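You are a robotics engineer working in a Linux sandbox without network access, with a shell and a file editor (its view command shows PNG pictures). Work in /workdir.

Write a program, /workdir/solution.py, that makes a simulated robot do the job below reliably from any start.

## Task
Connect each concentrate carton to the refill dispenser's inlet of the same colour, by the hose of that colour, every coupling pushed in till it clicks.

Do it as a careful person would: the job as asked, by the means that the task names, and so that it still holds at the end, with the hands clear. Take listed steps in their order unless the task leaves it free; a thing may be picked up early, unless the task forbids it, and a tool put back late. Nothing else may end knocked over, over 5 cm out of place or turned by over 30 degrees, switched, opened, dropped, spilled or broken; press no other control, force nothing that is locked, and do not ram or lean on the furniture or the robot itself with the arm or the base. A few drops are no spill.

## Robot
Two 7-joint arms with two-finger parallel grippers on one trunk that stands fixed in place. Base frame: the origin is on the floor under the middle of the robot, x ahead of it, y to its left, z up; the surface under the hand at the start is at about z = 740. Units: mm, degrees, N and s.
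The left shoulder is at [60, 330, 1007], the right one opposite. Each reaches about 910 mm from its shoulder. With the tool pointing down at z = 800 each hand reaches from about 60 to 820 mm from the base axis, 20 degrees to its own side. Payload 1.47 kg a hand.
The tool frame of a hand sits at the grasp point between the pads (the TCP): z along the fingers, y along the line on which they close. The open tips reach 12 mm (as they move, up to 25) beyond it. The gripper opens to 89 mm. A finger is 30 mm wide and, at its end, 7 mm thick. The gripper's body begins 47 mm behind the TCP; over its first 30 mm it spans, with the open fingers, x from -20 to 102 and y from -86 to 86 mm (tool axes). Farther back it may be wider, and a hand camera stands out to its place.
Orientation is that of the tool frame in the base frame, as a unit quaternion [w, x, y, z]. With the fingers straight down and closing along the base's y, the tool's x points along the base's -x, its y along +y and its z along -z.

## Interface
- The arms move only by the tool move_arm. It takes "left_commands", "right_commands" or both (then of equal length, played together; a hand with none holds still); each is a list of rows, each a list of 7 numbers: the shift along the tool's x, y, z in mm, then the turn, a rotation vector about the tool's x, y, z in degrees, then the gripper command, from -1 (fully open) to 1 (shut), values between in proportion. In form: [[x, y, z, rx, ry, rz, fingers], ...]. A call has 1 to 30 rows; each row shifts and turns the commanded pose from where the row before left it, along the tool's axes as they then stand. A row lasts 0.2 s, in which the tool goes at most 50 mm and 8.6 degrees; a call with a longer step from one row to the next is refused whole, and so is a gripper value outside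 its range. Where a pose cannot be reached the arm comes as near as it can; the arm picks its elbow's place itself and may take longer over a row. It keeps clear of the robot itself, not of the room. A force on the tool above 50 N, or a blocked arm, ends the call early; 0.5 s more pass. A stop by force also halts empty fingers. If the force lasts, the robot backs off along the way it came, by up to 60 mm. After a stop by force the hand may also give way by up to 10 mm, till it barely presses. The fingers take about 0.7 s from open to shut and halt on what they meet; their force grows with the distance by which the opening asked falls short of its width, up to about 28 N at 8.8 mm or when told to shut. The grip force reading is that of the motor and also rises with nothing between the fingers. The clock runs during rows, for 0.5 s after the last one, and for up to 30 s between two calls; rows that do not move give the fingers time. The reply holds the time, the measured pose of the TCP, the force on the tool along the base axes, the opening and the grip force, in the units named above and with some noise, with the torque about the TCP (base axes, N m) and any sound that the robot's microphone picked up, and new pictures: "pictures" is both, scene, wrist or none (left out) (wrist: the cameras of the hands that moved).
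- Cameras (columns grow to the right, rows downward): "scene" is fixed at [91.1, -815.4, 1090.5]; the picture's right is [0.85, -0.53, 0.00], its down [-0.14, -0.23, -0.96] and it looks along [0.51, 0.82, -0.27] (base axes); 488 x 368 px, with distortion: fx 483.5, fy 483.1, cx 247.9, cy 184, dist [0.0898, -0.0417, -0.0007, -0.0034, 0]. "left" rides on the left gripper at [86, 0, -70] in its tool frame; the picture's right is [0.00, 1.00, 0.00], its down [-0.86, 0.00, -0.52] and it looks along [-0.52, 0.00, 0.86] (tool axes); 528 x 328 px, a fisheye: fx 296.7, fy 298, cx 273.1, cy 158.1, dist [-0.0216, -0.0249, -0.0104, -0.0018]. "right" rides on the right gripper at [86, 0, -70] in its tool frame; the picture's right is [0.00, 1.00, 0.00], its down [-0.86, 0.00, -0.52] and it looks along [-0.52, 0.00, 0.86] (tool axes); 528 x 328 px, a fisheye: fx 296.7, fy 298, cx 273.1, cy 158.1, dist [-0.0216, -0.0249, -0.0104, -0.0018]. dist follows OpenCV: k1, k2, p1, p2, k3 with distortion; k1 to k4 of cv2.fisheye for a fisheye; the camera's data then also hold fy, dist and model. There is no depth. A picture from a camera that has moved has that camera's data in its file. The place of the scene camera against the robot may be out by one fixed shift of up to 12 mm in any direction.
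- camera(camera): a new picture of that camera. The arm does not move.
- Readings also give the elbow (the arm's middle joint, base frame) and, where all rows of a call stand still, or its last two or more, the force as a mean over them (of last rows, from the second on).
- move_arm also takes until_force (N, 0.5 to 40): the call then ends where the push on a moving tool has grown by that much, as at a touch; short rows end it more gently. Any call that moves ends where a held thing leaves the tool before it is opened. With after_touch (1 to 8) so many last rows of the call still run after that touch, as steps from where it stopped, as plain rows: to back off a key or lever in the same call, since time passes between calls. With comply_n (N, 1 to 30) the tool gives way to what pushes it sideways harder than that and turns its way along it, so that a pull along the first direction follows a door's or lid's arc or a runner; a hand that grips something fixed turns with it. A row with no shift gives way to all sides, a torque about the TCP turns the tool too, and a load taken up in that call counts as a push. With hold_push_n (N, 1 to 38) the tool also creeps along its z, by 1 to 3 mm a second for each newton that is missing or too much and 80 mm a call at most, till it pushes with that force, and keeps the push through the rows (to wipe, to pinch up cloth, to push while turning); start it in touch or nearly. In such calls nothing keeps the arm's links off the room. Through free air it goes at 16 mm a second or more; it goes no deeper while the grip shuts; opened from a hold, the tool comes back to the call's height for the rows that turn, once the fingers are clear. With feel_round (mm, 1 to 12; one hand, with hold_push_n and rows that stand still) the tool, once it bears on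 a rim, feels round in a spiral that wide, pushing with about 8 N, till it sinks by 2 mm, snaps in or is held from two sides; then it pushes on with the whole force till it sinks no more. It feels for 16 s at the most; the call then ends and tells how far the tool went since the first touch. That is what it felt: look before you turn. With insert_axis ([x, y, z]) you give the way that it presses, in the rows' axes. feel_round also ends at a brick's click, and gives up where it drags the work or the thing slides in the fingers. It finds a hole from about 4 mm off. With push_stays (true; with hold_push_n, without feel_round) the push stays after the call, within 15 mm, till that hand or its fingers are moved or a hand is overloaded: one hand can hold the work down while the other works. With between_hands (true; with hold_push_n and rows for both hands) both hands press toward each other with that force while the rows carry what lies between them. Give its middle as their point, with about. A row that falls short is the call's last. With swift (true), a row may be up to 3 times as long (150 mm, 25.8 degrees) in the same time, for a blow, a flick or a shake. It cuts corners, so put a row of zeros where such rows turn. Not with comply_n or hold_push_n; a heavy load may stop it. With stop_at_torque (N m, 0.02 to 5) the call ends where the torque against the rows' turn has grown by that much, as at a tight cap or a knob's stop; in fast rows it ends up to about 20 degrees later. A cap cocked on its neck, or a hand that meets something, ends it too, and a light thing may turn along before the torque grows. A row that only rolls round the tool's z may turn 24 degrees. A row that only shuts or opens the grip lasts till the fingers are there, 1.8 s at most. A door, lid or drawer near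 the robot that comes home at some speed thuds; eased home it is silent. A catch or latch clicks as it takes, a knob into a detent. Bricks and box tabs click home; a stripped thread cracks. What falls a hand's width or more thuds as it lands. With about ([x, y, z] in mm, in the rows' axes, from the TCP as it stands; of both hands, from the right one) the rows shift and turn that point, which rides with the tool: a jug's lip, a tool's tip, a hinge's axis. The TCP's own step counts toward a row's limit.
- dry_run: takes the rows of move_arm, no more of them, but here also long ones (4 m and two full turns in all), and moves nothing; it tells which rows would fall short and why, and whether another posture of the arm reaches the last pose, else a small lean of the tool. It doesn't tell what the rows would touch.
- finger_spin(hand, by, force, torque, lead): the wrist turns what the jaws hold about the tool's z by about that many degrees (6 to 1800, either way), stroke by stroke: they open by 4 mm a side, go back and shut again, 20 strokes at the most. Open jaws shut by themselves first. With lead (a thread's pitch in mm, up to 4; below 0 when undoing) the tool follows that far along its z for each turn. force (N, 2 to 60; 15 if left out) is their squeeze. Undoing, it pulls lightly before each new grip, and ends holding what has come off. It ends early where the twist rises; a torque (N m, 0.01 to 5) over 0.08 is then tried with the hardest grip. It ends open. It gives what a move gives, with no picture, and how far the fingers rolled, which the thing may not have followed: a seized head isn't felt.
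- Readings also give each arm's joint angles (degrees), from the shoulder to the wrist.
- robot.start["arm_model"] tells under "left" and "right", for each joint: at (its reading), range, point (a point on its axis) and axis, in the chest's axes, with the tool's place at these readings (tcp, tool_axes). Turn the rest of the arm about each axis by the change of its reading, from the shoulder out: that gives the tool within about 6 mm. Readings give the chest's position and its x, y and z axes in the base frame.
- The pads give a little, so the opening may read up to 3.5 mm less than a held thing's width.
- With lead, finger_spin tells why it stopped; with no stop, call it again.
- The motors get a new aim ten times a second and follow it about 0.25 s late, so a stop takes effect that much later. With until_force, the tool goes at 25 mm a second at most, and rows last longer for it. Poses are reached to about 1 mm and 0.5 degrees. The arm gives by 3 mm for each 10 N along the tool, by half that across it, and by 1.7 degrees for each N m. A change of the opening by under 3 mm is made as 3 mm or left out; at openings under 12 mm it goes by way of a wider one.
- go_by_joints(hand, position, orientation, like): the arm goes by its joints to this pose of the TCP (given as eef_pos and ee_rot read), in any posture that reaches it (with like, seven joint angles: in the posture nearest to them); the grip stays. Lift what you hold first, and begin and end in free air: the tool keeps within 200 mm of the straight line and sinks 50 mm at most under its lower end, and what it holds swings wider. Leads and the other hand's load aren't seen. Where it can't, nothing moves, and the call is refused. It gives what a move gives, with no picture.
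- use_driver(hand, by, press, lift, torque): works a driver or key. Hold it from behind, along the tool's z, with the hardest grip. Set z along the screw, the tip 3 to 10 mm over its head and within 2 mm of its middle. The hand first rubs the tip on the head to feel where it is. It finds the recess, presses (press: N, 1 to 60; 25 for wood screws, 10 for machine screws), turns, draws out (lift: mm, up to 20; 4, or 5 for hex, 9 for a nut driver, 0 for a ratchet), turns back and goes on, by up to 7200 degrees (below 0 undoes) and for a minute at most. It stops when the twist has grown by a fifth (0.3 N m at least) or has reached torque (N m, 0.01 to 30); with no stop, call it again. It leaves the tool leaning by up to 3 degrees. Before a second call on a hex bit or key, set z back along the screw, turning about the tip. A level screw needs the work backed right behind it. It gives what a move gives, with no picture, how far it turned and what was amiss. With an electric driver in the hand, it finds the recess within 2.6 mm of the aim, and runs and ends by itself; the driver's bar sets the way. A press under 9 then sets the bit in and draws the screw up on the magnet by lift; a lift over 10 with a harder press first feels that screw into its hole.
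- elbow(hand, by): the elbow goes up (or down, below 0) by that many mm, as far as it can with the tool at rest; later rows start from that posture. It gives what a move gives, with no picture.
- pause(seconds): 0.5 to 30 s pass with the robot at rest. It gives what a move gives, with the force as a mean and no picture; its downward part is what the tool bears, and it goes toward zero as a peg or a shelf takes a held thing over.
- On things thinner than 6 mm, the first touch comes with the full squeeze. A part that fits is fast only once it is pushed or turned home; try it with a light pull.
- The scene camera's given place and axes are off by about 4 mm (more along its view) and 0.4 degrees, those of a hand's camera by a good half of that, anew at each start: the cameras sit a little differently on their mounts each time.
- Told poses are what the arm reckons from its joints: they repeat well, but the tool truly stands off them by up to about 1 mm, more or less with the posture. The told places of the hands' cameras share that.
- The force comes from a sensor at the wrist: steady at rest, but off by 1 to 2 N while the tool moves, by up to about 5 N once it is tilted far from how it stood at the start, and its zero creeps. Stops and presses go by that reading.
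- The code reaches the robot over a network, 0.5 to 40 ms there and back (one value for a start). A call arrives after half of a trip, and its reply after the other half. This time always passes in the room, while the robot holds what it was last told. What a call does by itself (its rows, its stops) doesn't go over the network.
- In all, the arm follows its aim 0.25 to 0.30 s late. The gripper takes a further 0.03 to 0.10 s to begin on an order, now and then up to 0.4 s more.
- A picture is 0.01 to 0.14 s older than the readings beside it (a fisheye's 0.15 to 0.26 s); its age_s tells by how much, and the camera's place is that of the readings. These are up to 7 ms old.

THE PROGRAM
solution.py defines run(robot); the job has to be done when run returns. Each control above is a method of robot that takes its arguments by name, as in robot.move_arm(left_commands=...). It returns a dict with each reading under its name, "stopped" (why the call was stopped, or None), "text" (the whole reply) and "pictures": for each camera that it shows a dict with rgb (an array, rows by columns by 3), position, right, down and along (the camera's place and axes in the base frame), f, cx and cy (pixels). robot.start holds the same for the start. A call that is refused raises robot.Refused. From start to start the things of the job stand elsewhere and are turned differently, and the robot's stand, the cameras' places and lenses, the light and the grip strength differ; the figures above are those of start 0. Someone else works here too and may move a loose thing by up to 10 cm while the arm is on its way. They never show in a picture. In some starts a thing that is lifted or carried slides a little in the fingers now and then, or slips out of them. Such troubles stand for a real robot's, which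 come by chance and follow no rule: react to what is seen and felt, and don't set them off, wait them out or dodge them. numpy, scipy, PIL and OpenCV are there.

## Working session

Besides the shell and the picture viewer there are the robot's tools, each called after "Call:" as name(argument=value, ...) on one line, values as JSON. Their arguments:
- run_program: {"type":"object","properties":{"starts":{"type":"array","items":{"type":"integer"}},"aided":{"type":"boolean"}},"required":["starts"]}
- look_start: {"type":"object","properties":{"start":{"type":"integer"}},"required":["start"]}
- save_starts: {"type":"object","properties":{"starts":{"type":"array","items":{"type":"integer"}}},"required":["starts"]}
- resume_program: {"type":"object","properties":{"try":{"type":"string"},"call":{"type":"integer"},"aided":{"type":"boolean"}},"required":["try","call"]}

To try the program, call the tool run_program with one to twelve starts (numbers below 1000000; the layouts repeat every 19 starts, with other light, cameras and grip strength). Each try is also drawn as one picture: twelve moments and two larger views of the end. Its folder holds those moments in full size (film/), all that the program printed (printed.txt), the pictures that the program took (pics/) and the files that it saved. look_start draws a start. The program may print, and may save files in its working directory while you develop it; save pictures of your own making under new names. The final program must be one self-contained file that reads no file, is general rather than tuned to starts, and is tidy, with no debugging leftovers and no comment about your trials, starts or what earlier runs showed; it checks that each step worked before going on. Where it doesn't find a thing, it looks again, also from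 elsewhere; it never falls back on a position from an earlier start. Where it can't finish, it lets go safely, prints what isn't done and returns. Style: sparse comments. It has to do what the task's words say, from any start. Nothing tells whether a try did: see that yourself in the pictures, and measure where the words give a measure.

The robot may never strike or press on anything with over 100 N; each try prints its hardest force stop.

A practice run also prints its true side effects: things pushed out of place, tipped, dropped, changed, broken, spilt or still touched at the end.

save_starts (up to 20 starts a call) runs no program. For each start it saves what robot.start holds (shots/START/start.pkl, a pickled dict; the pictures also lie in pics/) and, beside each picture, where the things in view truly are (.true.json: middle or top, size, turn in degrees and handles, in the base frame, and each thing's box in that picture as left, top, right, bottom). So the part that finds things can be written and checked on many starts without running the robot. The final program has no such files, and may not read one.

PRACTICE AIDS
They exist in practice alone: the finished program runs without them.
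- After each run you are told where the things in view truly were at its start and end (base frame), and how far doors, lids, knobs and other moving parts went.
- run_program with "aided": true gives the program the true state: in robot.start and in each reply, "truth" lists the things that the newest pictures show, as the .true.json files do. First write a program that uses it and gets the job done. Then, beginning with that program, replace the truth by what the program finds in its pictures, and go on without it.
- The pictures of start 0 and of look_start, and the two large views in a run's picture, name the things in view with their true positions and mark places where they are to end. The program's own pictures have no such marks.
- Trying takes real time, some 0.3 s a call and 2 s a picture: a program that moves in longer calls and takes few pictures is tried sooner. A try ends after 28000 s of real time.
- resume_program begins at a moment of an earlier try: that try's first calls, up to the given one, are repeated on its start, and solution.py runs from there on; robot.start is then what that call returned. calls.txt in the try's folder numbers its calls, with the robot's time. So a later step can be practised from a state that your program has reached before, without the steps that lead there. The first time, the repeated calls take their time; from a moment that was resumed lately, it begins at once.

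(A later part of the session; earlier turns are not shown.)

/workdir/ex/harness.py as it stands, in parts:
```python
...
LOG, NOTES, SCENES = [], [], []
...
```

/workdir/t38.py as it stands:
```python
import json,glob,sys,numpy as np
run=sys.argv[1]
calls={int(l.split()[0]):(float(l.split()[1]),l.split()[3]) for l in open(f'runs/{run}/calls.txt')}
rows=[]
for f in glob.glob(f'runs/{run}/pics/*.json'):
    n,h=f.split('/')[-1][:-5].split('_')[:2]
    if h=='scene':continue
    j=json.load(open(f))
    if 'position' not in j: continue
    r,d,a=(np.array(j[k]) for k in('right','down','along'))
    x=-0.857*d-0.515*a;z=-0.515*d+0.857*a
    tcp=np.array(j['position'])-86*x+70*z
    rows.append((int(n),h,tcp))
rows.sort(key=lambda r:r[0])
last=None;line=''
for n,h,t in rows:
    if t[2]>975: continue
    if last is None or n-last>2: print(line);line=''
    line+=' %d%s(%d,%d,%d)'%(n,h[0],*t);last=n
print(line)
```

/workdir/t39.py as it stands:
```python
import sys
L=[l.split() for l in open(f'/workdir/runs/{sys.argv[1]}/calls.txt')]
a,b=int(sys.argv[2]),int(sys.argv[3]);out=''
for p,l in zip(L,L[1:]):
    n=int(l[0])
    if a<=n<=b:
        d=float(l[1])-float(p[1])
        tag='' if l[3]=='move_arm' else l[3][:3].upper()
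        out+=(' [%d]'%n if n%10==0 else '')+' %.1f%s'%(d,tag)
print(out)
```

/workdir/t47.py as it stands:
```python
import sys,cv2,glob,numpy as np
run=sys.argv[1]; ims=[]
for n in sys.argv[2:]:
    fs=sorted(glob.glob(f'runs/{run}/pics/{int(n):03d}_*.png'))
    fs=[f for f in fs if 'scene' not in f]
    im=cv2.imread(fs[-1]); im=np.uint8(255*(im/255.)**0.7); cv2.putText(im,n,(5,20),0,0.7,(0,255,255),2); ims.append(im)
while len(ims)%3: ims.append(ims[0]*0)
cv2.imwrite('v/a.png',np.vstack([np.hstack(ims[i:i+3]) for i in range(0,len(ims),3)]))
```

```bash
cd /workdir && sed -n 1,330p src/f_job.py
```

```text
TABLE_HEIGHT, CARRY_HEIGHT, MOST_SKEW, MOST_ROUNDS = 740.0, 68.0, 5.5, 60
# The hardest push: outside the hole, with a hold that is not firm, after the click, and before it.
MISS_PUSH, START_PUSH, HOME_PUSH, MOST_PUSH = 13.0, 18.0, 24.0, 42.0
BINDING_PUSH, EASING = 22.0, 0.006  # N; degrees for each N mm
CATCH_DEPTH, REGRIP_DEPTH = 10.0, 5.0  # of the nose: where it waits to click, and where a fresh grip takes it to be


@dataclass
class Hold:
    """A coupling's middle and axes in the frame of the tool that holds it."""
    centre: np.ndarray
    frame: np.ndarray

    def pose(self, centre, yaw):
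        """The tool's pose that sets the coupling level at this place."""
        tool = axes(yaw) @ self.frame.T
        return centre - tool @ self.centre, tool

    def before(self, socket, gap=0.0, aside=0.0):
        """The tool's pose that sets the coupling's nose a gap before this socket."""
        return self.pose(socket.centre + axes(socket.yaw) @ [-NOSE_TIP - gap, aside, 0.0], socket.yaw)

    def yaw(self, tool):
        ahead = tool @ self.frame[:, 0]
        return np.degrees(np.arctan2(ahead[1], ahead[0]))

    @property
    def nose(self):
        return self.centre + NOSE_TIP * self.frame[:, 0]

    @property
    def firm(self):
        """Whether the pads bear on so much of the body that it can't spring out under a hard push."""
        back, _, out = self.centre - USUAL_HOLD.centre
        if TEST_GENTLE and self is not USUAL_HOLD: return False  # dev
        return max(back, out) < 4.5


USUAL_HOLD = Hold(-GRIP_OFFSET @ tool_axes(0, GRIP_TILT), tool_axes(0, GRIP_TILT).T)


@dataclass
class Record:
    """What has happened to one end of a hose."""
    place: np.ndarray = None
    parkings: int = 0
    misses: int = 0
    snags: tuple = ()
    pinches: tuple = ()
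    grip: tuple = None

    def note_place(self, place):
        if self.place is not None and np.linalg.norm(place - self.place) > 25:
            self.misses, self.pinches = 0, ()
        self.place = place


class Job:
    def __init__(self, robot):
        self.rig = Rig(robot)
        self.scene = Scene(TABLE_HEIGHT)
        self.grips = [(arm, posture) for posture in (ELBOW_OUT, ELBOW_IN) for arm in self.rig.arms]
        self.records = [Record() for _ in range(2 * len(COLOURS))]
        self.plan = None

    def find_row(self):
        """Calibrates the hand cameras and finds the sockets."""
        views, table = [], self.scene.table
        for arm in self.rig.arms:
            arm.withdraw()
        for stands in (((410, 270, 215, 26), (410, 90, 215, 26), (350, 170, 250, -8)),
                       ((430, 380, 170, 30), (430, 170, 170, 30), (420, 20, 190, 30))):
            for arm in self.rig.arms:
                own = [arm.look_from(np.array([x, y * arm.side, table + z]), tool_axes(0, tilt))
                       for x, y, z, tilt in stands]
                if len(views) < 2 * len(stands):
                    arm.mount, arm.richness = calibrate_mount(own), measure_richness(own)
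                    for view in own:
                        view.set_mount(arm.mount)
                        view.set_richness(arm.richness)
                views += own
                arm.withdraw()
            self.scene.sockets = find_sockets(views, table, (440, -560), (840, 560))
            note("sockets", [(s.colour[:2], s.centre[:2].round().tolist(), round(float(s.score), 2)) for s in self.scene.sockets])  # dev
            if len(self.scene.sockets) == len(self.records):
                break
        return bool(self.scene.sockets)

    def survey(self, aside=0.0):
        scene, views = self.scene, []
        for back, shift, tilt in ((210, -100, -14), (100, -85, -8), (100, 85, -8), (210, 100, -14)):
            middle = np.array([scene.face - back, np.mean(scene.row_span) + shift, scene.table + 250])
            views += self.rig.look_from({arm: (middle + [0, (170 + aside) * arm.side, 0], tool_axes(0, tilt))
                                         for arm in self.rig.arms})
        self.rig.withdraw()
        scene.update(views)
        note("survey", len(LOG), " ".join("%s(%d,%d,%d)%d/%.1f/%d" % (e.colour[:2], scene.face - e.centre[0], e.centre[1], e.centre[2] - 749, e.yaw, e.score, len(e.leg)) for e in scene.ends if not e.socket))  # dev
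        keep(scene)  # dev

    def number_ends(self):
        """Ends and sockets by the planner's numbers, None where not seen; an end keeps its number between rounds."""
        ends, sockets = [], []
        for number, colour in enumerate(COLOURS):
            pair = sorted((end for end in self.scene.ends if end.colour == colour), key=lambda end: -end.centre[1])
            pair, seats = (pair + [None] * 2)[:2], (self.scene.sockets_of(colour) + [None] * 2)[:2]
            records = self.records[2 * number:2 * number + 2]
            pair = min(pair, pair[::-1], key=lambda order: sum(
                np.linalg.norm(end.centre - record.place) for end, record in zip(order, records)
                if end and record.place is not None))
            if any(end and end.socket and end.socket is not seat for end, seat in zip(pair, seats)):
                seats.reverse()
            for end, record in zip(pair, records):
                if end:
                    record.note_place(end.centre)
            ends, sockets = ends + pair, sockets + seats
        return ends, sockets

    def grip_set(self, pose):
        return sum(1 << k for k, (arm, posture) in enumerate(self.grips) if arm.strain(posture, pose) < 1)

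    def lay_out(self, ends, sockets, spots):
        scene, count = self.scene, len(ends)

        def flat(points):
            return scene.face - points[..., 0] + 1j * points[..., 1]

        legs = np.array([flat(resample(end.leg, LEG_POINTS)) if end else np.full(LEG_POINTS, FAR_OFF) for end in ends])
        stand_ins = [ends[k] or ends[k ^ 1] for k in range(count)]
        places = np.array([flat(end.centre) if end else FAR_OFF for end in stand_ins])
        over = np.zeros((count, count), bool)
        for a, b in zip(*np.triu_indices(count, 1)):
            if ends[a] and ends[b] and a // 2 != b // 2:
                over[a, b], over[b, a] = lies_over(scene.views, ends[a], ends[b])
        plugged = np.array([bool(end and end.socket) for end in ends])
        movable = np.array([bool(ends[k] and sockets[k] and sockets[k ^ 1]) for k in range(count)]) & ~plugged
        socket_ys = np.array([socket.centre[1] if socket else 0.0 for socket in sockets])
        goals, tolls = np.r_[socket_ys, spots[:, 1]], np.zeros((count, count + len(spots)))
        for toll, record in zip(tolls, self.records):
            toll[count:] = 0.8 * record.parkings ** 2
            for y in record.snags:
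                toll += 2.0 * (np.abs(goals - y) < 30)
        hindrances = [min(scene.entry(end).cost, 6.0) * 0.6 + 1.5 * max(record.misses - 1, 0) if free else 0.0
                      for end, record, free in zip(ends, self.records, movable)]
        return Layout(
            places, legs, over, plugged, movable, socket_ys, spots[:, 1],
            grips=np.array([self.grip_set(grip_pose(end, scene.table)) if end else 0 for end in ends]),
            socket_grips=np.array([self.grip_set(grip_pose(seated(s), scene.table)) if s else 0 for s in sockets]),
            park_grips=np.array([self.grip_set(USUAL_HOLD.pose(spot, 0.0)) for spot in spots]),
            tolls=tolls, hindrances=np.array(hindrances))

    def ready_arm(self, way, record):
        """An arm, in a posture in which it can go this way, and after a miss rather another; or None."""
        strains = [max(arm.strain(posture, pose) for pose in way) + 0.03 * (posture is ELBOW_IN)
                   for arm, posture in self.grips]
        doubts = [0.2 * (record.misses > 0 and grip is record.grip) for grip in self.grips]
        for k in np.argsort(np.add(strains, doubts)):
            arm, posture = self.grips[k]
            if strains[k] < 1.12:
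                arm.withdraw(posture)
                if arm.reaches(way):
                    record.grip = self.grips[k]
                    return arm
                note("   cannot reach", arm.name, posture[0], "%.2f" % strains[k])  # dev
                arm.withdraw()
        return None

    def take_step(self):
        """Plans the remaining moves and makes the first; false if there is none."""
        scene = self.scene
        if self.straighten_row():
            return True
        ends, sockets = self.number_ends()
        for end, record in zip(ends, self.records):
            if end and end.socket and not end.socket.home and record.misses < 5 and self.reseat(end, record):
                return True
        low, high = scene.row_span
        spots = np.array([[scene.face - PARK_DEPTH, y, scene.table + BODY_SIDE / 2]
                          for y in np.linspace(low - 60, high + 90, 50)])
        layout = self.lay_out(ends, sockets, spots)
        for end, record, movable in zip(ends, self.records, layout.movable):
            if movable and len(record.pinches) < 2 and np.isinf(scene.entry(end).cost) and self.tug(end, record):
                return True
        for _ in range(6 if layout.movable.any() else 0):
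            self.plan = best_plan(layout, self.plan)
            number, spot, seat = (part[0, 0] for part in schedule(layout, self.plan[None])[:3])
            note("plan", describe(layout, self.plan))  # dev
            end, record, socket = ends[number], self.records[number], sockets[seat] if spot < 0 else None
            if scene.entry(end).cost > 7.0 + 3.5 * (len(record.pinches) - record.misses) and self.tug(end, record):
                return True
            goal = seated(socket).centre if socket else spots[spot]
            grip, final = grip_pose(end, scene.table), USUAL_HOLD.pose(goal, 0.0)
            arm = self.ready_arm([(final[0] + [-50, 0, 100], final[1]), (grip[0] + UP * 90, grip[1]), grip,
                                  (final[0] + [-35, 0, 40], final[1]), final], record)
            if arm:
                note("--", len(LOG), arm.name, end.colour, end.centre, round(end.yaw), "plug" if socket else "park", goal)  # dev
                self.move_end(arm, end, record, socket, goal)
                self.plan[number, 0] = 2.0
                arm.withdraw()
                return True
            gaps = np.abs(np.r_[layout.sockets, layout.park_ys] - goal[1])
            layout.tolls[number] += 20.0 * (gaps < (35 if spot >= 0 else 1))
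            layout.hindrances[number] += 1.0
        return False

    def move_end(self, arm, end, record, socket, goal):
        hold = self.pick_up(arm, end) if socket is None or self.ready_socket(arm, socket) else None
        if hold is None:
            note("FAILED pick")  # dev
            record.misses += 1
        else:
            record.misses, record.pinches = 0, ()
            start = arm.position + arm.tool @ hold.centre
            if socket:
                goal = socket.centre - (NOSE_TIP + 25.0) * socket.inward
            most_pull = min(3.0 + len(record.snags), 7.0)
            if not self.carry(arm, hold, end, goal, socket.yaw if socket else 0.0, most_pull):
                note("FAILED carry")  # dev
                record.snags += (goal[1],)
                if arm.width > 15:
                    here = arm.position + arm.tool @ hold.centre
                    share = min(1.0, 60.0 / (np.linalg.norm(start - here) + 1))
                    self.set_down(arm, hold, here + share * (start - here))
            elif socket is None:
                record.parkings += 1
                self.set_down(arm, hold, goal)
            elif not self.plug_in(arm, hold, socket) and arm.width > 15:
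                note("FAILED plug")  # dev
                record.snags += (socket.centre[1],)
                self.set_down(arm, hold, socket.centre - PARK_DEPTH * socket.inward)
            record.place = arm.position + arm.tool @ hold.centre
        arm.let_go()

    def measure_socket(self, arm, socket):
        position, tool = USUAL_HOLD.before(socket)
        frame = axes(socket.yaw)
        arm.move((position + frame @ [-50, 0, 130], tool))
        views = [arm.look_from(position + frame @ offset, tool)
                 for offset in ([-12, 45, 85], [-60, 0, 56], [-12, -45, 85])]
        seen = fit_socket(views, socket, self.scene.table)
        note("   socket", socket.colour, socket.centre, seen and (seen.centre, round(seen.yaw, 1), round(float(seen.score), 2)))  # dev
        if seen:
            socket.centre, socket.yaw = seen.centre, seen.yaw if abs(seen.yaw) > 2.5 else 0.0
        return seen is not None

    def seek_socket(self, arm, socket):
        """Looks from farther back for a socket that is not where it was."""
        scene = self.scene
        stand = np.array([scene.face - 230, socket.centre[1], scene.table + 190])
        views = [arm.look_from(stand + offset, tool_axes(0, 15)) for offset in ([0, 90, 0], [-20, 0, -30], [0, -90, 0])]
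        corners = socket.centre[:2] - 130, socket.centre[:2] + [40, 130]
        found = [seen for yaw in range(-45, 46, 15) for seen in find_sockets(views, scene.table, *corners, yaw)
                 if seen.colour == socket.colour and all(np.linalg.norm(seen.centre - other.centre) > 25
                                                         for other in scene.sockets if other is not socket)]
        if found:
            best = max(found, key=lambda seen: seen.score)
            socket.centre, socket.yaw = best.centre, best.yaw
        return bool(found)

    def back_up_carton(self, arm, socket):
        """Slides a carton back to its rail, and there swings it square about its rear, so that it can take the push."""
        at_rail = socket.centre[0] > self.scene.face - 16
        position, tool = USUAL_HOLD.pose(socket.centre - 28.0 * socket.inward + UP * 19, socket.yaw)
        arm.opening = 0.0
        arm.hover((np.r_[position[:2], max(arm.position[2], position[2] + 75)], tool), (position + UP * 75, tool))
        if arm.feel_to((position, tool)):
            goal = np.r_[self.scene.face - 14.0, position[1:]], tool_axes(socket.yaw / 2, GRIP_TILT)
            socket.backed = not arm.move(goal, step=2.5, until_force=14) or at_rail
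            socket.centre[0] = min(max(arm.position[0] + 19.0, socket.centre[0]), self.scene.face)
            if at_rail and abs(socket.yaw) > MOST_SKEW:
                swing = np.array([0.0, 1.2 * CARTON_DEPTH * socket.inward[1], 0.0])
                arm.move((arm.position + swing, tool_axes(0, GRIP_TILT)), step=2.5,
                         hold_push_n=6, insert_axis=arm.tool[0].tolist())
                note("   swung", swing, arm.position, arm.load)  # dev
                socket.centre, socket.yaw = socket.centre + 0.75 * swing, 0.0
            arm.shift([-12.0, 0, 0])
        arm.let_go()

    def straighten_row(self):
        """Slides back a carton that stands in the hand's way to its neighbours; false if there is none."""
        for socket in self.scene.sockets:
            if socket.centre[0] < self.scene.face - 20 and socket.shoves < 3:
                socket.shoves += 1
                pose = USUAL_HOLD.pose(socket.centre, socket.yaw)
                arm = self.ready_arm([(pose[0] + [-50, 0, 130], pose[1]), pose], Record())
                if arm:
                    note("-- shove", len(LOG), socket.colour, socket.centre)  # dev
                    if socket.filled:
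                        self.back_up_carton(arm, socket)
                    else:
                        self.ready_socket(arm, socket)
                    arm.withdraw()
                    return True
        return False

    def ready_socket(self, arm, socket):
        for attempt in range(4):
            if not self.measure_socket(arm, socket):
                if not (self.seek_socket(arm, socket) and self.measure_socket(arm, socket)):
                    return False
            at_rail = socket.centre[0] > self.scene.face - (14.0 if socket.backed else 5.0)
            if attempt == 3 or at_rail and abs(socket.yaw) <= MOST_SKEW:
                return True
            self.back_up_carton(arm, socket)

    def measure_coupling(self, arm, end):
        table = self.scene.table
        position, tool = grip_pose(end, table)
        above = arm.nearer(position + UP * 135)
        arm.move((arm.nearer(np.r_[arm.position[:2], max(arm.position[2], table + 160)]), None), (above, tool))
        if np.linalg.norm(arm.position - above) > 15:
            return None
        height = 70 if position[0] < self.scene.row_front(position[1]) - 110 else 100
        views = [arm.look_from(position + axes(end.yaw) @ offset, tool)
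                 for offset in ([15, 0, 135], [-5, 45, height + 10], [-5, -45, height + 10], [-20, 0, height])]
        seen = match_coupling(views, end.colour, end.centre, table, end.yaw + np.arange(-20, 21, 10))
        note("   coupling", seen.centre, "ypr", np.array([seen.yaw, seen.pitch, seen.roll]), "%.2f" % seen.score)  # dev
        lay_on_table(seen, views, table)
        return seen if seen.score > 0.33 else None

    def pick_up(self, arm, end):
        """Grips a coupling by its body; returns the hold, or None."""
        seen = self.measure_coupling(arm, end)
        entry = self.scene.entry(end, seen) if seen else Entry(np.inf)
        note("   entry", "%.1f" % entry.cost, entry.landing, entry.seat, entry.lift)  # dev
        if not np.isfinite(entry.cost):
            return None
        position, tool = grip_pose(seen, self.scene.table, entry.seat, entry.lift)
        landing = position + (entry.landing - entry.seat) * heading(seen.yaw)
```

```bash
cd /workdir && sed -n 331,576p src/f_job.py
```

```text
        above = landing - 75.0 * tool_axes(seen.yaw, GRIP_TILT)[:, 2]
        arm.opening = APPROACH_OPENING + 7.0 * abs(np.sin(np.radians(2 * seen.roll)))
        arm.hover((np.r_[above[:2], arm.position[2]], tool))
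        if not arm.land((landing, tool), (position, tool)):
            rise = arm.position[2] - position[2] + 1.5
            if rise > 9 or not arm.land((arm.position + UP * 1.5, tool), (position + UP * rise, tool)):
                return None
        else:
            arm.settle(position, tool, 0.8)
        arm.grip(0.0)
        if arm.width > 20.5 and arm.position[2] < position[2] + 3:
            arm.grip(APPROACH_OPENING + 2)
            arm.shift(UP * 6.0, still=1)
            arm.grip(0.0)
        if not 16.0 < arm.width < 20.5:
            note("   width", arm.width)  # dev
            return None
        return Hold((seen.centre - arm.position) @ arm.tool * [1, 0, 1], tool.T @ axes(seen.yaw, seen.pitch))

    def carry(self, arm, hold, end, goal, yaw, most_pull):
        """Lifts the coupling over the other hoses to above a place; false if it snags or is lost."""
        scene, start = self.scene, arm.position + arm.tool @ hold.centre
        height, front = scene.table + CARRY_HEIGHT, scene.row_front(start[1], goal[1]) - 52.0
        back = scene.lifting_place(end, start, hold.yaw(arm.tool), front) - start
        note("   back out", back) if np.linalg.norm(back) > 1 else 0  # dev
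        way = [(arm.position + UP * 8 + back, arm.tool), (arm.position + back + UP * (height - start[2]), arm.tool),
               hold.pose(np.r_[min(goal[0], front), goal[1], height], yaw), hold.pose(np.r_[goal[:2], height], yaw)]
        return arm.draw(way, most_pull) and arm.width > 15

    def set_down(self, arm, hold, place):
        """Lays the held coupling on the table, turned as it is."""
        scene = self.scene
        place = np.array([min(place[0], scene.row_front(place[1]) - 75.0), place[1], scene.table + BODY_SIDE / 2 + 0.5])
        position, tool = hold.pose(place, hold.yaw(arm.tool))
        arm.feel_to((np.r_[position[:2], arm.position[2]], tool))
        arm.land((position, tool), limit=4.0)

    def press_home(self, arm, hold, socket, unloaded, inside=False):
        """Pushes the held coupling on till it has clicked home or goes no farther; returns how deep its nose is."""
        at_face, tool = hold.before(socket)
        inward, pivot, touch, pitch = socket.inward, hold.nose - 5.0 * hold.frame[:, 0], None, 0.0
        most_push = MOST_PUSH if hold.firm else START_PUSH
        most = 0  # dev
        for _ in range(44):
            force, torque = arm.wrench - unloaded
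            push, depth = -force @ inward, (arm.position - at_face) @ inward
            if touch is None and push > 3:
                touch = depth
            inside = inside or self.rig.clicked or touch is not None and (depth > 4.0 or depth - touch > 2.5)
            deepest, hardest = (19.0, HOME_PUSH) if self.rig.clicked else (16.0, MOST_PUSH if inside else MISS_PUSH)
            if depth > deepest or push > min(hardest, most_push):
                note("   heard snap" if self.rig.clicked else "   no click:", "push %.0f touch %.1f depth %.1f pitch %.1f yaw %.1f>%.1f" % (most, touch or 0, depth, pitch, socket.yaw, hold.yaw(arm.tool)), force)  # dev
                break
            most = push  # dev
            # A nose that is bent binds in the hole, so under a hard push the hand turns with the moment on it.
            turn = EASING * (torque - np.cross(arm.tool @ pivot, force)) * (push > BINDING_PUSH)
            pitch = np.clip(pitch - turn[1], -6.0, 6.0)
            tool = axes(socket.yaw, pitch) @ hold.frame.T
            step = 2.5 if touch is None else 1.8 if push < 25 else 1.1
            arm.steer(step * inward + 0.1 * (force + push * inward) * inside, tool, pivot, np.clip(turn[2], -1.0, 1.0))
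        for _ in range(6 if inside else 0):
            force = arm.force - unloaded[0]
            if np.linalg.norm(force) > 3:
                arm.steer(0.2 * force, tool, pivot)
        return (arm.position - at_face) @ inward

    def line_up(self, arm, hold, socket, gap, aside=0.0):
        """Brings the held nose to a gap before the socket; false if something is in the way or it is lost."""
        before, tool = hold.before(socket, gap, aside)
        if np.linalg.norm(arm.position - before) > 1.0:
            above = np.r_[before[:2] - 3.0 * socket.inward[:2], arm.position[2]]
            if not arm.feel_to((above, tool), (before, tool), limit=8.0):
                arm.shift(-6.0 * socket.inward)
                return False
            arm.play([], still=2)
            arm.settle(before, tool)
        return arm.width > 15

    def check_hold(self, arm, hold, socket):
        """The hold as the camera sees it; that can't tell back from down, so a slipped nose also touches the disc."""
        held = Coupling(socket.colour, arm.position + arm.tool @ hold.centre, socket.yaw)
        rise, pitch = slip_in_hand(arm.look(), held)
        note("   in hand", hold.centre - USUAL_HOLD.centre, rise, pitch)  # dev
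        slipped = Hold(hold.centre + rise * hold.frame[:, 2], hold.frame @ axes(0, pitch))
        if abs(rise) < 2.0 and abs(pitch) < 8:
            return slipped if np.linalg.norm(slipped.nose - hold.nose) > 2.0 else hold
        if arm.width > 15 and self.line_up(arm, slipped, socket, 8.0, aside=9.5):
            at_disc = slipped.before(socket, aside=9.5)[0]
            if not arm.move((at_disc + 16.0 * socket.inward, None), step=1.2, until_force=3.0):
                back = (arm.position - at_disc) @ socket.inward - 1.0
                note("   probe back %.1f" % back, arm.load)  # dev
                slipped.centre += hold.frame @ [-back, 0.0, 0.62 * back] * (abs(back) > 1.5)
            arm.shift(-8.0 * socket.inward, step=10.0)
        return slipped

    def back_off(self, arm, hold, socket, depth):
        """Draws a nose back that has missed the hole; returns the hold as corrected by where it bore on the disc."""
        inward, position, pressed = socket.inward, arm.position, arm.weigh()
        arm.shift(-(max(depth, 0.0) + 9.0) * inward, step=5.0)
        force, torque = pressed - arm.weigh()
        if force @ inward > -5.0:
            return hold
        miss = position + np.cross(force, torque) / (force @ force) - socket.centre
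        miss -= force * (miss @ inward) / (force @ inward)
        note("   missed by", miss, force)  # dev
        error = np.clip(0.4 * np.linalg.norm(miss), 2.0, 3.5) * unit(miss) + (1.0 - depth) * inward
        return Hold(hold.centre + error @ arm.tool, hold.frame)

    def plug_in(self, arm, hold, socket):
        """Brings the held coupling into its socket; false if its nose has not gone in."""
        inward, self.rig.clicked = socket.inward, False
        self.line_up(arm, hold, socket, 7.0)
        hold = self.check_hold(arm, hold, socket)
        for search in (0, 0, 0, 0, 5):
            if not self.line_up(arm, hold, socket, 7.0):
                continue
            unloaded = arm.weigh()
            if search:
                arm.shift(5.0 * inward)
                arm.play([], still=5, hold_push_n=8, feel_round=search, insert_axis=(arm.tool.T @ inward).tolist())
                note("   felt", arm.position - hold.before(socket)[0], self.rig.state.get("heard"))  # dev
                arm.shift(-1.0 * inward, still=3)
            depth = self.press_home(arm, hold, socket, unloaded)
            if self.rig.clicked or depth > 5:
                self.finish_seating(arm, socket, 0 if TEST_RESEAT else 2)  # dev
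                return True  # dev
                self.finish_seating(arm, socket, 2)
                return True
            hold = self.back_off(arm, hold, socket, depth)
        return False

    def follow_hand(self, arm, socket):
        """A push may swing a carton square; its socket is then where the hand has gone with it."""
        aside, nose = axes(socket.yaw)[:, 1], arm.position + arm.tool @ USUAL_HOLD.nose
        socket.centre = socket.centre + aside * (aside @ (nose - socket.centre))
        socket.yaw = USUAL_HOLD.yaw(arm.tool)

    def finish_seating(self, arm, socket, regrips):
        """With the fingers round a coupling whose nose is in: pushes with fresh grips till it has clicked."""
        socket.filled = True
        self.follow_hand(arm, socket)
        for _ in range(regrips):
            if self.rig.clicked:
                break
            arm.grip(APPROACH_OPENING)
            arm.settle(*USUAL_HOLD.before(socket, -REGRIP_DEPTH), 0.8)
            unloaded = arm.weigh()
            arm.grip(0.0)
            note("   regrip", arm.width)  # dev
            if arm.width < 15:
                break
            self.press_home(arm, USUAL_HOLD, socket, unloaded, inside=True)
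            self.follow_hand(arm, socket)
        socket.home = self.rig.clicked

    def reseat(self, end, record):
        """Goes back to a coupling that has not clicked in, if possible with another grip; false if out of reach."""
        socket, self.rig.clicked = end.socket, False
        position, tool = grip_pose(end, self.scene.table)
        record.misses += 1
        arm = self.ready_arm([(position + [-50, 0, 130], tool), (position, tool)], record)
        if arm is None:
            return False
        seen = self.measure_coupling(arm, end)
        note("-- reseat", len(LOG), arm.name, end.colour, socket.centre, seen and (seen.at(NOSE_TIP - CATCH_DEPTH), round(seen.yaw), round(seen.pitch), round(seen.score, 2)))  # dev
        if seen is None or abs(seen.centre[2] - socket.centre[2]) > 8:
            socket.filled = not self.measure_socket(arm, socket)
        else:
            socket.centre[:2], socket.yaw = seen.at(NOSE_TIP - CATCH_DEPTH)[:2], seen.yaw
            position, tool = USUAL_HOLD.before(socket, -REGRIP_DEPTH)
            arm.opening = APPROACH_OPENING
            arm.hover((np.r_[(position - 75.0 * tool[:, 2])[:2], arm.position[2]], tool))
            if arm.land((position, tool)):
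                self.finish_seating(arm, socket, 1)
            arm.let_go()
        arm.withdraw()
        return True

    def tug(self, end, record):
        """Pinches the hose behind a coupling that can't be gripped, and draws it out into the open."""
        pinch = self.scene.pinch(end, record.pinches)
        if pinch is None:
            return False
        position, tool, pull = pinch
        arm = self.ready_arm([(position + UP * 130, tool), (position, tool), (position + pull, tool)], record)
        record.pinches += (position,)
        if arm is None:
            return False
        note("-- tug", len(LOG), arm.name, end.colour, end.centre, position, pull)  # dev
        arm.opening = PINCH_OPENING
        arm.hover((position + UP * 130, tool), (position + UP * 70, tool))
        arm.land((position, tool))
        arm.grip(0.0)
        note("   pinch", arm.width)  # dev
        if 2.5 < arm.width < 8.5:
            start = arm.position + UP * 2.0
            way = [(start + share * pull + UP * 12, tool) for share in (0.25, 1.0)]
            if arm.draw(way, min(1.6 + 0.4 * len(record.pinches), 4.0)):
                arm.land((start + pull + UP * 4, tool), limit=3.0)
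            else:
                note("   tug held", arm.load)  # dev
                arm.feel_to((arm.position + 0.4 * (start - arm.position), tool))
        arm.let_go()
        arm.withdraw()
        return True

    def clear_hands(self):
        """Lays down whatever is held, and withdraws both arms."""
        for arm in self.rig.arms:
            if arm.opening == 0.0:
                arm.land((np.r_[arm.position[:2], self.scene.table + GRIP_OFFSET[2] + BODY_SIDE / 2], arm.tool))
            if arm.opening < FULL_OPENING:
                arm.let_go()
            arm.withdraw()

    def work(self):
        """Looks and moves by turns till every coupling is home; after an idle round it looks from elsewhere."""
        if not self.find_row():
            return
        idle = 0
        for _ in range(MOST_ROUNDS):
            try:
                self.survey(60.0 * idle)
                if all(socket.home for socket in self.scene.sockets):
                    break
                idle = 0 if self.take_step() else idle + 1
            except (self.rig.robot.Refused, ValueError) as trouble:
                print(f"A move was given up: {trouble}")
                self.clear_hands()
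                idle += 1
            if idle > 3:
                break

    def report(self):
        missing = {colour: 2 - sum(socket.home for socket in self.scene.sockets_of(colour)) for colour in COLOURS}
        for colour, count in missing.items():
            if count:
                print(f"Not done: {count} of the {colour} hose's two couplings not clicked in.")
        if not any(missing.values()):
            print("Done: every coupling has clicked in.")


def run(robot):
    job = Job(robot)
    job.work()
    job.report()
```

```bash
cd /workdir && python3 t38.py 048_start217 | cut -c1-200 | tail -n +62; ls runs/048_start217/pics | tail -3; ls runs/048_start217/film; cat build.sh final.sh; cat dev.py | head -80
```

```text
 1447l(496,0,885) 1448l(448,-44,857) 1449l(496,-89,886) 1450l(317,45,930) 1451l(297,-45,901) 1452l(317,-133,930)
 1487r(498,0,886) 1488r(450,-45,857) 1489r(497,-89,886) 1490r(319,45,930) 1491r(299,-44,901) 1492r(319,-135,931)
 1504l(495,-1,885) 1505l(448,-44,858) 1506l(496,-89,885) 1507l(318,45,930) 1508l(297,-45,900) 1509l(317,-134,930)
 1520r(434,-138,906) 1521r(454,-94,881) 1522r(387,-152,881) 1523r(410,-111,871)
 1547r(497,0,887) 1548r(449,-44,857) 1549r(498,-89,887) 1551r(319,44,930) 1552r(300,-44,901) 1553r(320,-135,930)
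 1564l(497,0,886) 1565l(447,-44,857) 1566l(496,-89,886) 1567l(318,45,931) 1568l(297,-43,900) 1569l(318,-134,930)
998_left.png
998_right.json
998_right.png
00_0s.png
01_80s.png
02_172s.png
03_341s.png
04_650s.png
05_891s.png
06_1230s.png
07_1682s.png
08_2294s.png
09_2683s.png
10_3132s.png
11_3529s.png
cd /workdir && cat src/[a-z]_*.py ex/harness.py > solution.py && python3 -c "import solution"
cd /workdir && cat src/[a-z]_*.py | grep -v '# dev$' > solution.py && python3 -c "import solution"
import pickle,json,time,sys,glob
exec(open('/workdir/src/a_core.py').read());exec(open('/workdir/src/b_vision.py').read())
np.set_printoptions(precision=1,suppress=True,linewidth=200)
def q2R(q): return Rotation.from_quat([*q[1:],q[0]]).as_matrix()
PAL=dict(pink=(255,120,190),purple=(150,40,255),blue=(0,120,255),green=(0,220,0),yellow=(255,230,0))
def load(run,ncal=4,only=None):
    L=pickle.load(open(f'/workdir/runs/{run}/log.pkl','rb'));st=L[0][2];V=[]
    for i,(n,k,r) in enumerate(L):
        if 'left_eef_pos' in r: st=r
        if n=='camera' and k['camera']!='scene':
            h=k['camera']
            if only is not None and i not in only and sum(v.hand==h for v in V)>=ncal: continue
            v=View(r['pictures'][h],np.array(st[h+'_eef_pos']),q2R(st[h+'_ee_rot']),st[h+'_width'],np.zeros(6),np.ones(5));v.hand=h;v.call=i;v.truth=r.get('truth');V.append(v)
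    for h in('left','right'):
        W=[v for v in V if v.hand==h]
        if not W: continue
        m=calibrate_mount(W[:ncal]);k=measure_richness(W[:ncal])
        for v in W: v.set_mount(m);v.set_richness(k);v.mount=m;v.rich=k
    return V,L
def mk(v): return np.clip(sum(v.masks[c][...,None]*np.array(PAL[c]) for c in PAL),0,255).astype(np.uint8)
def draw(v,cs=(),ss=(),S=1,gamma=.7):
    im=np.ascontiguousarray((255*(v.rgb/255)**gamma*(0.6+0.4*v.clear[...,None])).astype(np.uint8));im=cv2.resize(im,None,fx=S,fy=S,interpolation=cv2.INTER_CUBIC)
    def dot(P,col):
        for u in (v.project(P)+.5)*S-.5:
            if np.abs(u).max()<1e4: cv2.circle(im,(int(round(u[0])),int(round(u[1]))),0 if S<2 else 1,col,-1)
    for c in cs:
        rim,_=outline((v.origin-c.centre)@c.axes);dot(c.centre+rim@c.axes.T,(255,0,0));dot(c.at(NOSE_TIP)[None],(0,0,255))
    for s in ss:
        for r in(DISC_RADIUS,HOLE_RADIUS): dot(s.centre+ring(r,20)@axes(s.yaw).T,(255,0,0))
    return im
def save(ims,cols,name='v/a.png'):
    ims=list(ims)
    while len(ims)%cols: ims.append(np.zeros_like(ims[0]))
    cv2.imwrite('/workdir/'+name,np.vstack([np.hstack(ims[i:i+cols]) for i in range(0,len(ims),cols)])[...,::-1])

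def survey(name):
    M,g=pickle.load(open(f'/workdir/cache/{name}.pkl','rb'));V=[]
    for h,a,t,i in g:
        v=View(*a,*M[h]);v.hand=h;v.truth=t;v.call=i;V.append(v)
    face=max(v.tcp[0] for v in V)+100;mid=np.mean([v.tcp[1] for v in V])
    T={}
    for v in V:
        for t in v.truth or []:
            if t['name'].endswith('coupling'):
                if not any(u.colour==t['name'].split()[0] and np.linalg.norm(u.centre-t['centre'])<6 for u in T.values()):
                    T[len(T)]=Coupling(t['name'].split()[0],np.array(t['centre']),wrap(t['yaw']+90))
    return V,face,mid,list(T.values())
def topview(W,face,mid,res=1.6,z=748,depth=330):
    X,Y=np.meshgrid(np.arange(face+15,face-depth,-res),np.arange(mid+410,mid-400,-res),indexing='ij');P=np.stack([X,Y,X*0+z],-1)
    best=np.full(X.shape,1e9);im=np.zeros(X.shape+(3,))
    for v in W:
        uv=v.project(P);d=np.linalg.norm(P-v.origin-[110,0,0],axis=-1)+1e6*(sample(v.clear,uv)<.99)
        m=d<best;im[m]=sample(v.rgb,uv)[m];best=np.minimum(best,d)
    im=np.ascontiguousarray((255*(im/255)**.75).astype(np.uint8))
    return im,lambda p:np.stack([(mid+410-p[...,1])/res,(face+15-p[...,0])/res],-1)
```

```bash
cd /workdir && cat ex/harness.py; cat st.sh; cat lg.py; ls runs/048_start217/pics | sed 's/_.*//' | sort -n | uniq | tail -3; python3 t39.py 048_start217 120 215
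```

```text
# ---- development harness ----
import pickle, time, traceback
LOG, NOTES, SCENES = [], [], []
class Spy:
    def __init__(s, robot):
        s._r = robot; s.start = robot.start; s.Refused = robot.Refused; LOG.append(('start', {}, robot.start))
    def __getattr__(s, name):
        f = getattr(s._r, name)
        def g(**kw):
            r = f(**kw); q = dict(r)
            if q.get('pictures'):
                q['pictures'] = {h: dict(p, rgb=cv2.imencode('.jpg', np.asarray(p['rgb']), [1, 97, cv2.IMWRITE_JPEG_SAMPLING_FACTOR, cv2.IMWRITE_JPEG_SAMPLING_FACTOR_444])[1]) for h, p in q['pictures'].items()}
            LOG.append((name, kw, q)); return r
        return g
_run = run
def run(robot):
    t = time.process_time()
    try:
        _run(Spy(robot))
    except Exception:
        print(traceback.format_exc()[-900:])
    finally:
        pickle.dump(LOG, open('log.pkl', 'wb')); pickle.dump(SCENES, open('scenes.pkl', 'wb'))
        open('notes.txt', 'w').write('\n'.join(NOTES) + '\ncpu %.0f calls %d\n' % (time.process_time() - t, len(LOG)))
def note(*a):
    with np.printoptions(precision=1, suppress=True, linewidth=300):
        NOTES.append(' '.join(str(x) for x in a).replace('np.float64', '').replace('array', ''))
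def keep(scene):
    X, Y = np.meshgrid(np.arange(scene.face + 15, scene.face - 330, -1.6), np.mean(scene.row_span) + np.arange(430, -390, -1.6), indexing='ij')
    P = np.stack([X, Y, X * 0 + 748], -1); best = np.full(X.shape, 1e9); im = np.zeros(X.shape + (3,))
    for v in scene.views:
        uv = v.project(P); d = np.linalg.norm(P - v.origin - [90, 0, 0], axis=-1) + 1e6 * (sample(v.clear, uv) < .99)
        m = d < best; im[m] = sample(v.rgb, uv)[m]; best = np.minimum(best, d)
    SCENES.append(dict(call=len(LOG), im=(255 * (im / 255) ** .75).astype(np.uint8), corner=(X[0, 0], Y[0, 0]), sockets=[dict(vars(s), centre=s.centre.copy()) for s in scene.sockets],
                       ends=[dict(vars(e), socket=scene.sockets.index(e.socket) if e.socket else None) for e in scene.ends]))
def describe(layout, plan):
    N = [c[:2] + str(k) for c in COLOURS for k in (1, 2)]
    ends, spots, seats, counts = (p[0] for p in schedule(layout, plan[None]))
    return '%.1f ' % plan_costs(layout, plan[None])[0] + ' '.join('%s%s%d' % (N[e], '~' if p >= 0 else '>', layout.park_ys[p] if p >= 0 else layout.sockets[s]) for e, p, s, c in zip(ends, spots, seats, counts) if c) \
        + ' | ' + ' '.join(N[a] + '/' + N[b] for a, b in np.argwhere(layout.over) if layout.movable[b] or layout.movable[b ^ 1]) + ' | ' + ' '.join('%s:%.1f' % (n, h) for n, h in zip(N, layout.hindrances) if h > .3)
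TEST_GENTLE = False
TEST_RESEAT = False
for d in runs/$1*; do echo "== $d snaps $(grep -c snap $d/notes.txt) moves $(grep -c '^-- ' $d/notes.txt) tugs $(grep -c '^-- tug' $d/notes.txt)"; cat $d/printed.txt; grep -E "missed|drawn out|back out.*, |no click|felt|FAILED|regrip|swung|shove|seat |probe|width|hooked|tug held|refused" $d/notes.txt | cut -c1-130; done
import sys, pickle, numpy as np
L = pickle.load(open(f'runs/{sys.argv[1]}/log.pkl', 'rb'))
h = sys.argv[4] if len(sys.argv) > 4 else 'left'
np.set_printoptions(precision=1, suppress=True, linewidth=220)
for i in range(int(sys.argv[2]), int(sys.argv[3]) + 1):
    n, kw, r = L[i]
    extra = {k: v for k, v in r.items() if ('reach' in k or 'short' in k or k == 'heard')}
    rows = kw.get(h + '_commands')
    if n == 'camera': continue
    if n == 'dry_run': print(i, n, r.get('text', '')[:200]); continue
    print(i, n[:4], len(rows) if rows else '', 't%.0f' % r['time'], np.array(r[h + '_eef_pos']), 'F', np.array(r[h + '_ft_force']), 'w%.1f' % r[h + '_width'], np.array(r[h + '_joint angles']).round(), str(r['stopped'] or '')[:50], str(extra)[:260] if extra else '')
1567
1568
1569
 [120] 3.0 1.2 1.3 1.0 2.8 5.8 2.6 0.9 0.0CAM 1.1 [130] 1.0 1.0 0.9 1.2 1.2 1.2 1.2 1.1 1.2 1.2 [140] 1.2 1.2 1.1 1.2 1.2 1.2 1.2 1.1 1.2 1.2 [150] 1.2 1.2 1.1 1.2 1.2 1.2 1.8 1.3 1.2 1.0 [160] 1.0 1.0 1.0 1.3 1.6 4.0 1.6 1.0 3.3 3.8 [170] 2.4 2.4 2.3 2.6 4.6DRY 3.0 2.8 2.0 2.2 2.1 [180] 1.2 2.0 2.1 2.0 1.0 2.8 1.3GO_ 3.2 2.3 2.5 [190] 2.3 3.3 4.3DRY 2.6 2.0 2.0 2.3 2.0 1.1 1.9 [200] 2.1 2.0 1.1 3.4 3.8 2.3 2.4 2.3 3.4 4.3DRY [210] 3.0 2.8 2.0 2.3 2.0 1.1
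```

```bash
cd /workdir && python3 t47.py 048_start217 53 139 140 147 159 212 215 218 219
```

```text
(no output)
```

View /workdir/v/a.png

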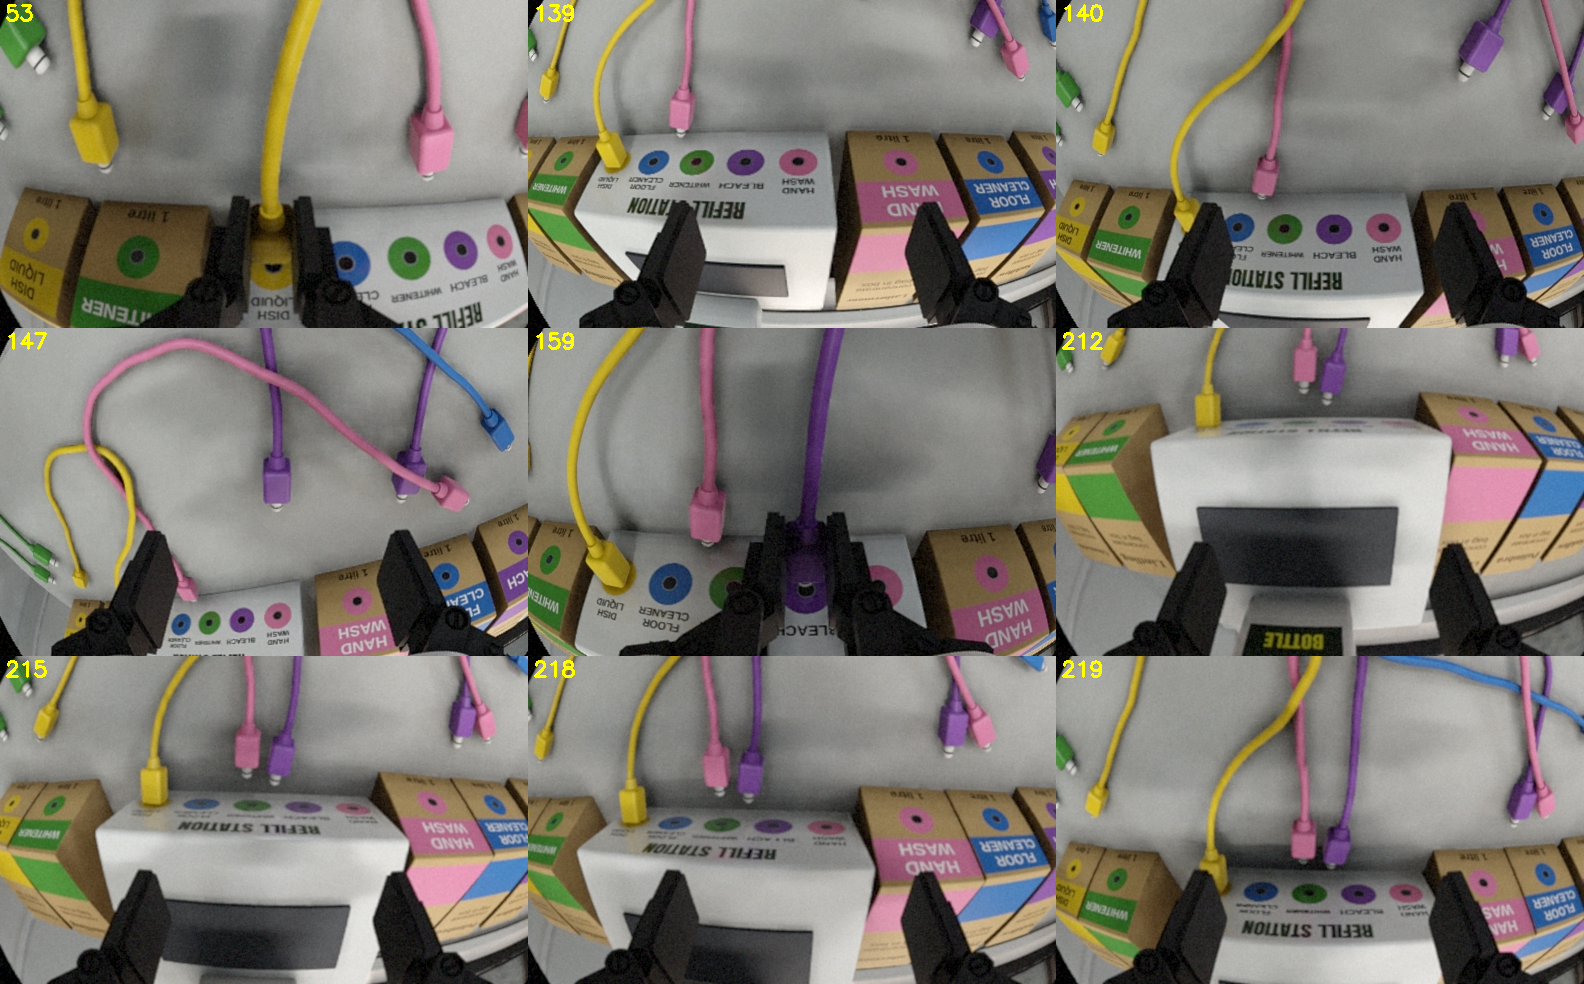

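```bash
cd /workdir && cp -r src src_047 && python3 - <<'E'
s=open('ex/harness.py').read()
s=s.replace("            r = f(**kw); q = dict(r)\n","            if len(LOG) > STOP_AFTER: raise KeyboardInterrupt\n            r = f(**kw); q = dict(r)\n")
s=s.replace("    except Exception:\n","    except KeyboardInterrupt:\n        pass\n    except Exception:\n")
s+="STOP_AFTER = 225\n"
open('ex/harness.py','w').write(s)
E
sh build.sh
```

```text
(no output)
```

Call:
run_program(starts=[217], aided=true)

```text
start 217: the program ran to its end; ended at 551 s after 225 calls; force stops 0; side effects: none; picture: runs/049_start217/film.png
truly, at the start (base frame, mm): purple hose middle [293.0, 211.0, 745.0]; purple hose coupling middle [435.0, 216.0, 749.0], turned -105.0 degrees; purple hose coupling middle [409.0, 126.0, 749.0], turned -111.0 degrees; blue hose middle [280.0, 247.0, 748.0]; blue hose coupling middle [326.0, 395.0, 750.0], turned -31.0 degrees; blue hose coupling middle [417.0, 294.0, 750.0], turned -54.0 degrees; pink hose middle [341.0, -1.0, 747.0]; pink hose coupling middle [472.0, 66.0, 749.0], turned -77.0 degrees; pink hose coupling middle [473.0, -11.0, 749.0], turned -76.0 degrees; green hose middle [319.0, -298.0, 744.0]; green hose coupling middle [458.0, -269.0, 749.0], turned -62.0 degrees; green hose coupling middle [420.0, -199.0, 749.0], turned -62.0 degrees; yellow hose middle [301.0, -108.0, 746.0]; yellow hose coupling middle [441.0, -149.0, 749.0], turned -93.0 degrees; yellow hose coupling middle [431.0, -88.0, 750.0], turned -99.0 degrees; whitener carton middle [632.0, -165.0, 790.0], turned -90.0 degrees
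truly, at the end (base frame, mm): purple hose middle [308.0, 217.0, 745.0]; purple hose coupling middle [455.0, 258.0, 749.0], turned -92.0 degrees; purple hose coupling middle [422.0, 111.0, 749.0], turned -118.0 degrees; blue hose middle [298.0, 225.0, 747.0]; blue hose coupling middle [340.0, 396.0, 749.0], turned -23.0 degrees; blue hose coupling middle [459.0, 200.0, 749.0], turned -80.0 degrees; pink hose middle [317.0, 15.0, 747.0]; pink hose coupling middle [418.0, 145.0, 754.0], turned -48.0 degrees; pink hose coupling middle [459.0, -9.0, 749.0], turned -75.0 degrees; green hose middle [309.0, -295.0, 744.0]; green hose coupling middle [457.0, -313.0, 749.0], turned -83.0 degrees; green hose coupling middle [420.0, -199.0, 749.0], turned -64.0 degrees; yellow hose middle [387.0, -97.0, 753.0]; yellow hose coupling middle [491.0, -186.0, 749.0], turned -111.0 degrees; yellow hose coupling middle [539.0, -85.0, 780.0], turned -90.0 degrees; bleach carton middle [633.0, 338.0, 790.0], turned -89.0 degrees
```

```bash
cd /workdir && sed -n 118,170p runs/048_start217/calls.txt | tr '\n' ';'; cat > probe.py <<'E'
def run(robot):
    s = robot.start
    for k in ("time", "left_eef_pos", "left_ee_rot", "left_ft_force", "left_wrist_torque", "left_width", "stopped", "heard"):
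        print(k, s.get(k))
    r = robot.camera(camera="left")
    for t in r.get("truth", []):
        if "hose" not in t["name"] or "purple hose c" in t["name"] or "yellow hose c" in t["name"]:
            print(t["name"], t.get("centre"), t.get("yaw"))
    robot.camera(camera="scene")
E
cp probe.py solution.py
```

```text
118 253.9 s move_arm;119 256.5 s move_arm;120 259.5 s move_arm;121 260.7 s move_arm;122 262.0 s move_arm;123 263.0 s move_arm;124 265.8 s move_arm;125 271.6 s move_arm;126 274.2 s move_arm;127 275.1 s move_arm;128 275.1 s camera;129 276.2 s move_arm;130 277.2 s move_arm;131 278.2 s move_arm;132 279.1 s move_arm;133 280.3 s move_arm;134 281.5 s move_arm;135 282.7 s move_arm;136 283.9 s move_arm;137 285.0 s move_arm;138 286.2 s move_arm;139 287.4 s move_arm;140 288.6 s move_arm;141 289.8 s move_arm;142 290.9 s move_arm;143 292.1 s move_arm;144 293.3 s move_arm;145 294.5 s move_arm;146 295.7 s move_arm;147 296.8 s move_arm;148 298.0 s move_arm;149 299.2 s move_arm;150 300.4 s move_arm;151 301.6 s move_arm;152 302.7 s move_arm;153 303.9 s move_arm;154 305.1 s move_arm;155 306.3 s move_arm;156 308.1 s move_arm;157 309.4 s move_arm;158 310.6 s move_arm;159 311.6 s move_arm;160 312.6 s move_arm;161 313.6 s move_arm;162 314.6 s move_arm;163 315.9 s move_arm;164 317.5 s move_arm;165 321.5 s move_arm;166 323.1 s move_arm;167 324.1 s move_arm;168 327.4 s move_arm;169 331.2 s move_arm;170 333.6 s move_arm;
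```

Call:
resume_program(try="048_start217", call=156, aided=true)

```text
start 217: the program ran to its end; ended at 308 s after 2 calls; force stops 1, the hardest at 147 N; side effects: refill dispenser was pushed out of place; picture: runs/050_start217/film.png
truly, at the start (base frame, mm): purple hose middle [293.0, 211.0, 745.0]; purple hose coupling middle [435.0, 216.0, 749.0], turned -105.0 degrees; purple hose coupling middle [409.0, 126.0, 749.0], turned -111.0 degrees; blue hose middle [280.0, 247.0, 748.0]; blue hose coupling middle [326.0, 395.0, 750.0], turned -31.0 degrees; blue hose coupling middle [417.0, 294.0, 750.0], turned -54.0 degrees; pink hose middle [341.0, -1.0, 747.0]; pink hose coupling middle [472.0, 66.0, 749.0], turned -77.0 degrees; pink hose coupling middle [473.0, -11.0, 749.0], turned -76.0 degrees; green hose middle [319.0, -298.0, 744.0]; green hose coupling middle [458.0, -269.0, 749.0], turned -62.0 degrees; green hose coupling middle [420.0, -199.0, 749.0], turned -62.0 degrees; yellow hose middle [301.0, -108.0, 746.0]; yellow hose coupling middle [441.0, -149.0, 749.0], turned -93.0 degrees; yellow hose coupling middle [431.0, -88.0, 750.0], turned -99.0 degrees; whitener carton middle [632.0, -165.0, 790.0], turned -90.0 degrees
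truly, at the end (base frame, mm): purple hose middle [379.0, 108.0, 745.0]; purple hose coupling middle [486.0, 193.0, 749.0], turned -84.0 degrees; purple hose coupling middle [536.0, 37.0, 749.0], turned -102.0 degrees; blue hose middle [346.0, 135.0, 748.0]; blue hose coupling middle [328.0, 281.0, 750.0], turned -6.0 degrees; blue hose coupling middle [407.0, 257.0, 750.0], turned -12.0 degrees; pink hose middle [379.0, 83.0, 751.0]; pink hose coupling middle [482.0, 219.0, 750.0], turned -50.0 degrees; pink hose coupling middle [524.0, 15.0, 749.0], turned -95.0 degrees; green hose middle [319.0, -298.0, 744.0]; green hose coupling middle [458.0, -269.0, 749.0], turned -62.0 degrees; green hose coupling middle [420.0, -199.0, 749.0], turned -62.0 degrees; yellow hose middle [410.0, -46.0, 746.0]; yellow hose coupling middle [476.0, -176.0, 749.0], turned -136.0 degrees; yellow hose coupling middle [552.0, -69.0, 772.0], turned -90.0 degrees; refill dispenser middle [601.0, 11.0, 897.0], turned -90.0 degrees
time 308.1
left_eef_pos [527.0, 34.9, 794.0]
left_ee_rot [0.105, 0.004, 0.994, 0.0]
left_ft_force [-0.5, 0.6, -0.3]
left_wrist_torque [-0.09, -0.06, -0.02]
left_width 26.0
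stopped None
heard None
purple hose coupling [486.0, 193.0, 749.0] -84.0
purple hose coupling [536.0, 37.0, 749.0] -102.0
yellow hose coupling [476.0, -176.0, 749.0] -136.0
yellow hose coupling [552.0, -69.0, 772.0] -90.0
refill dispenser [601.0, 11.0, 897.0] -90.0
```

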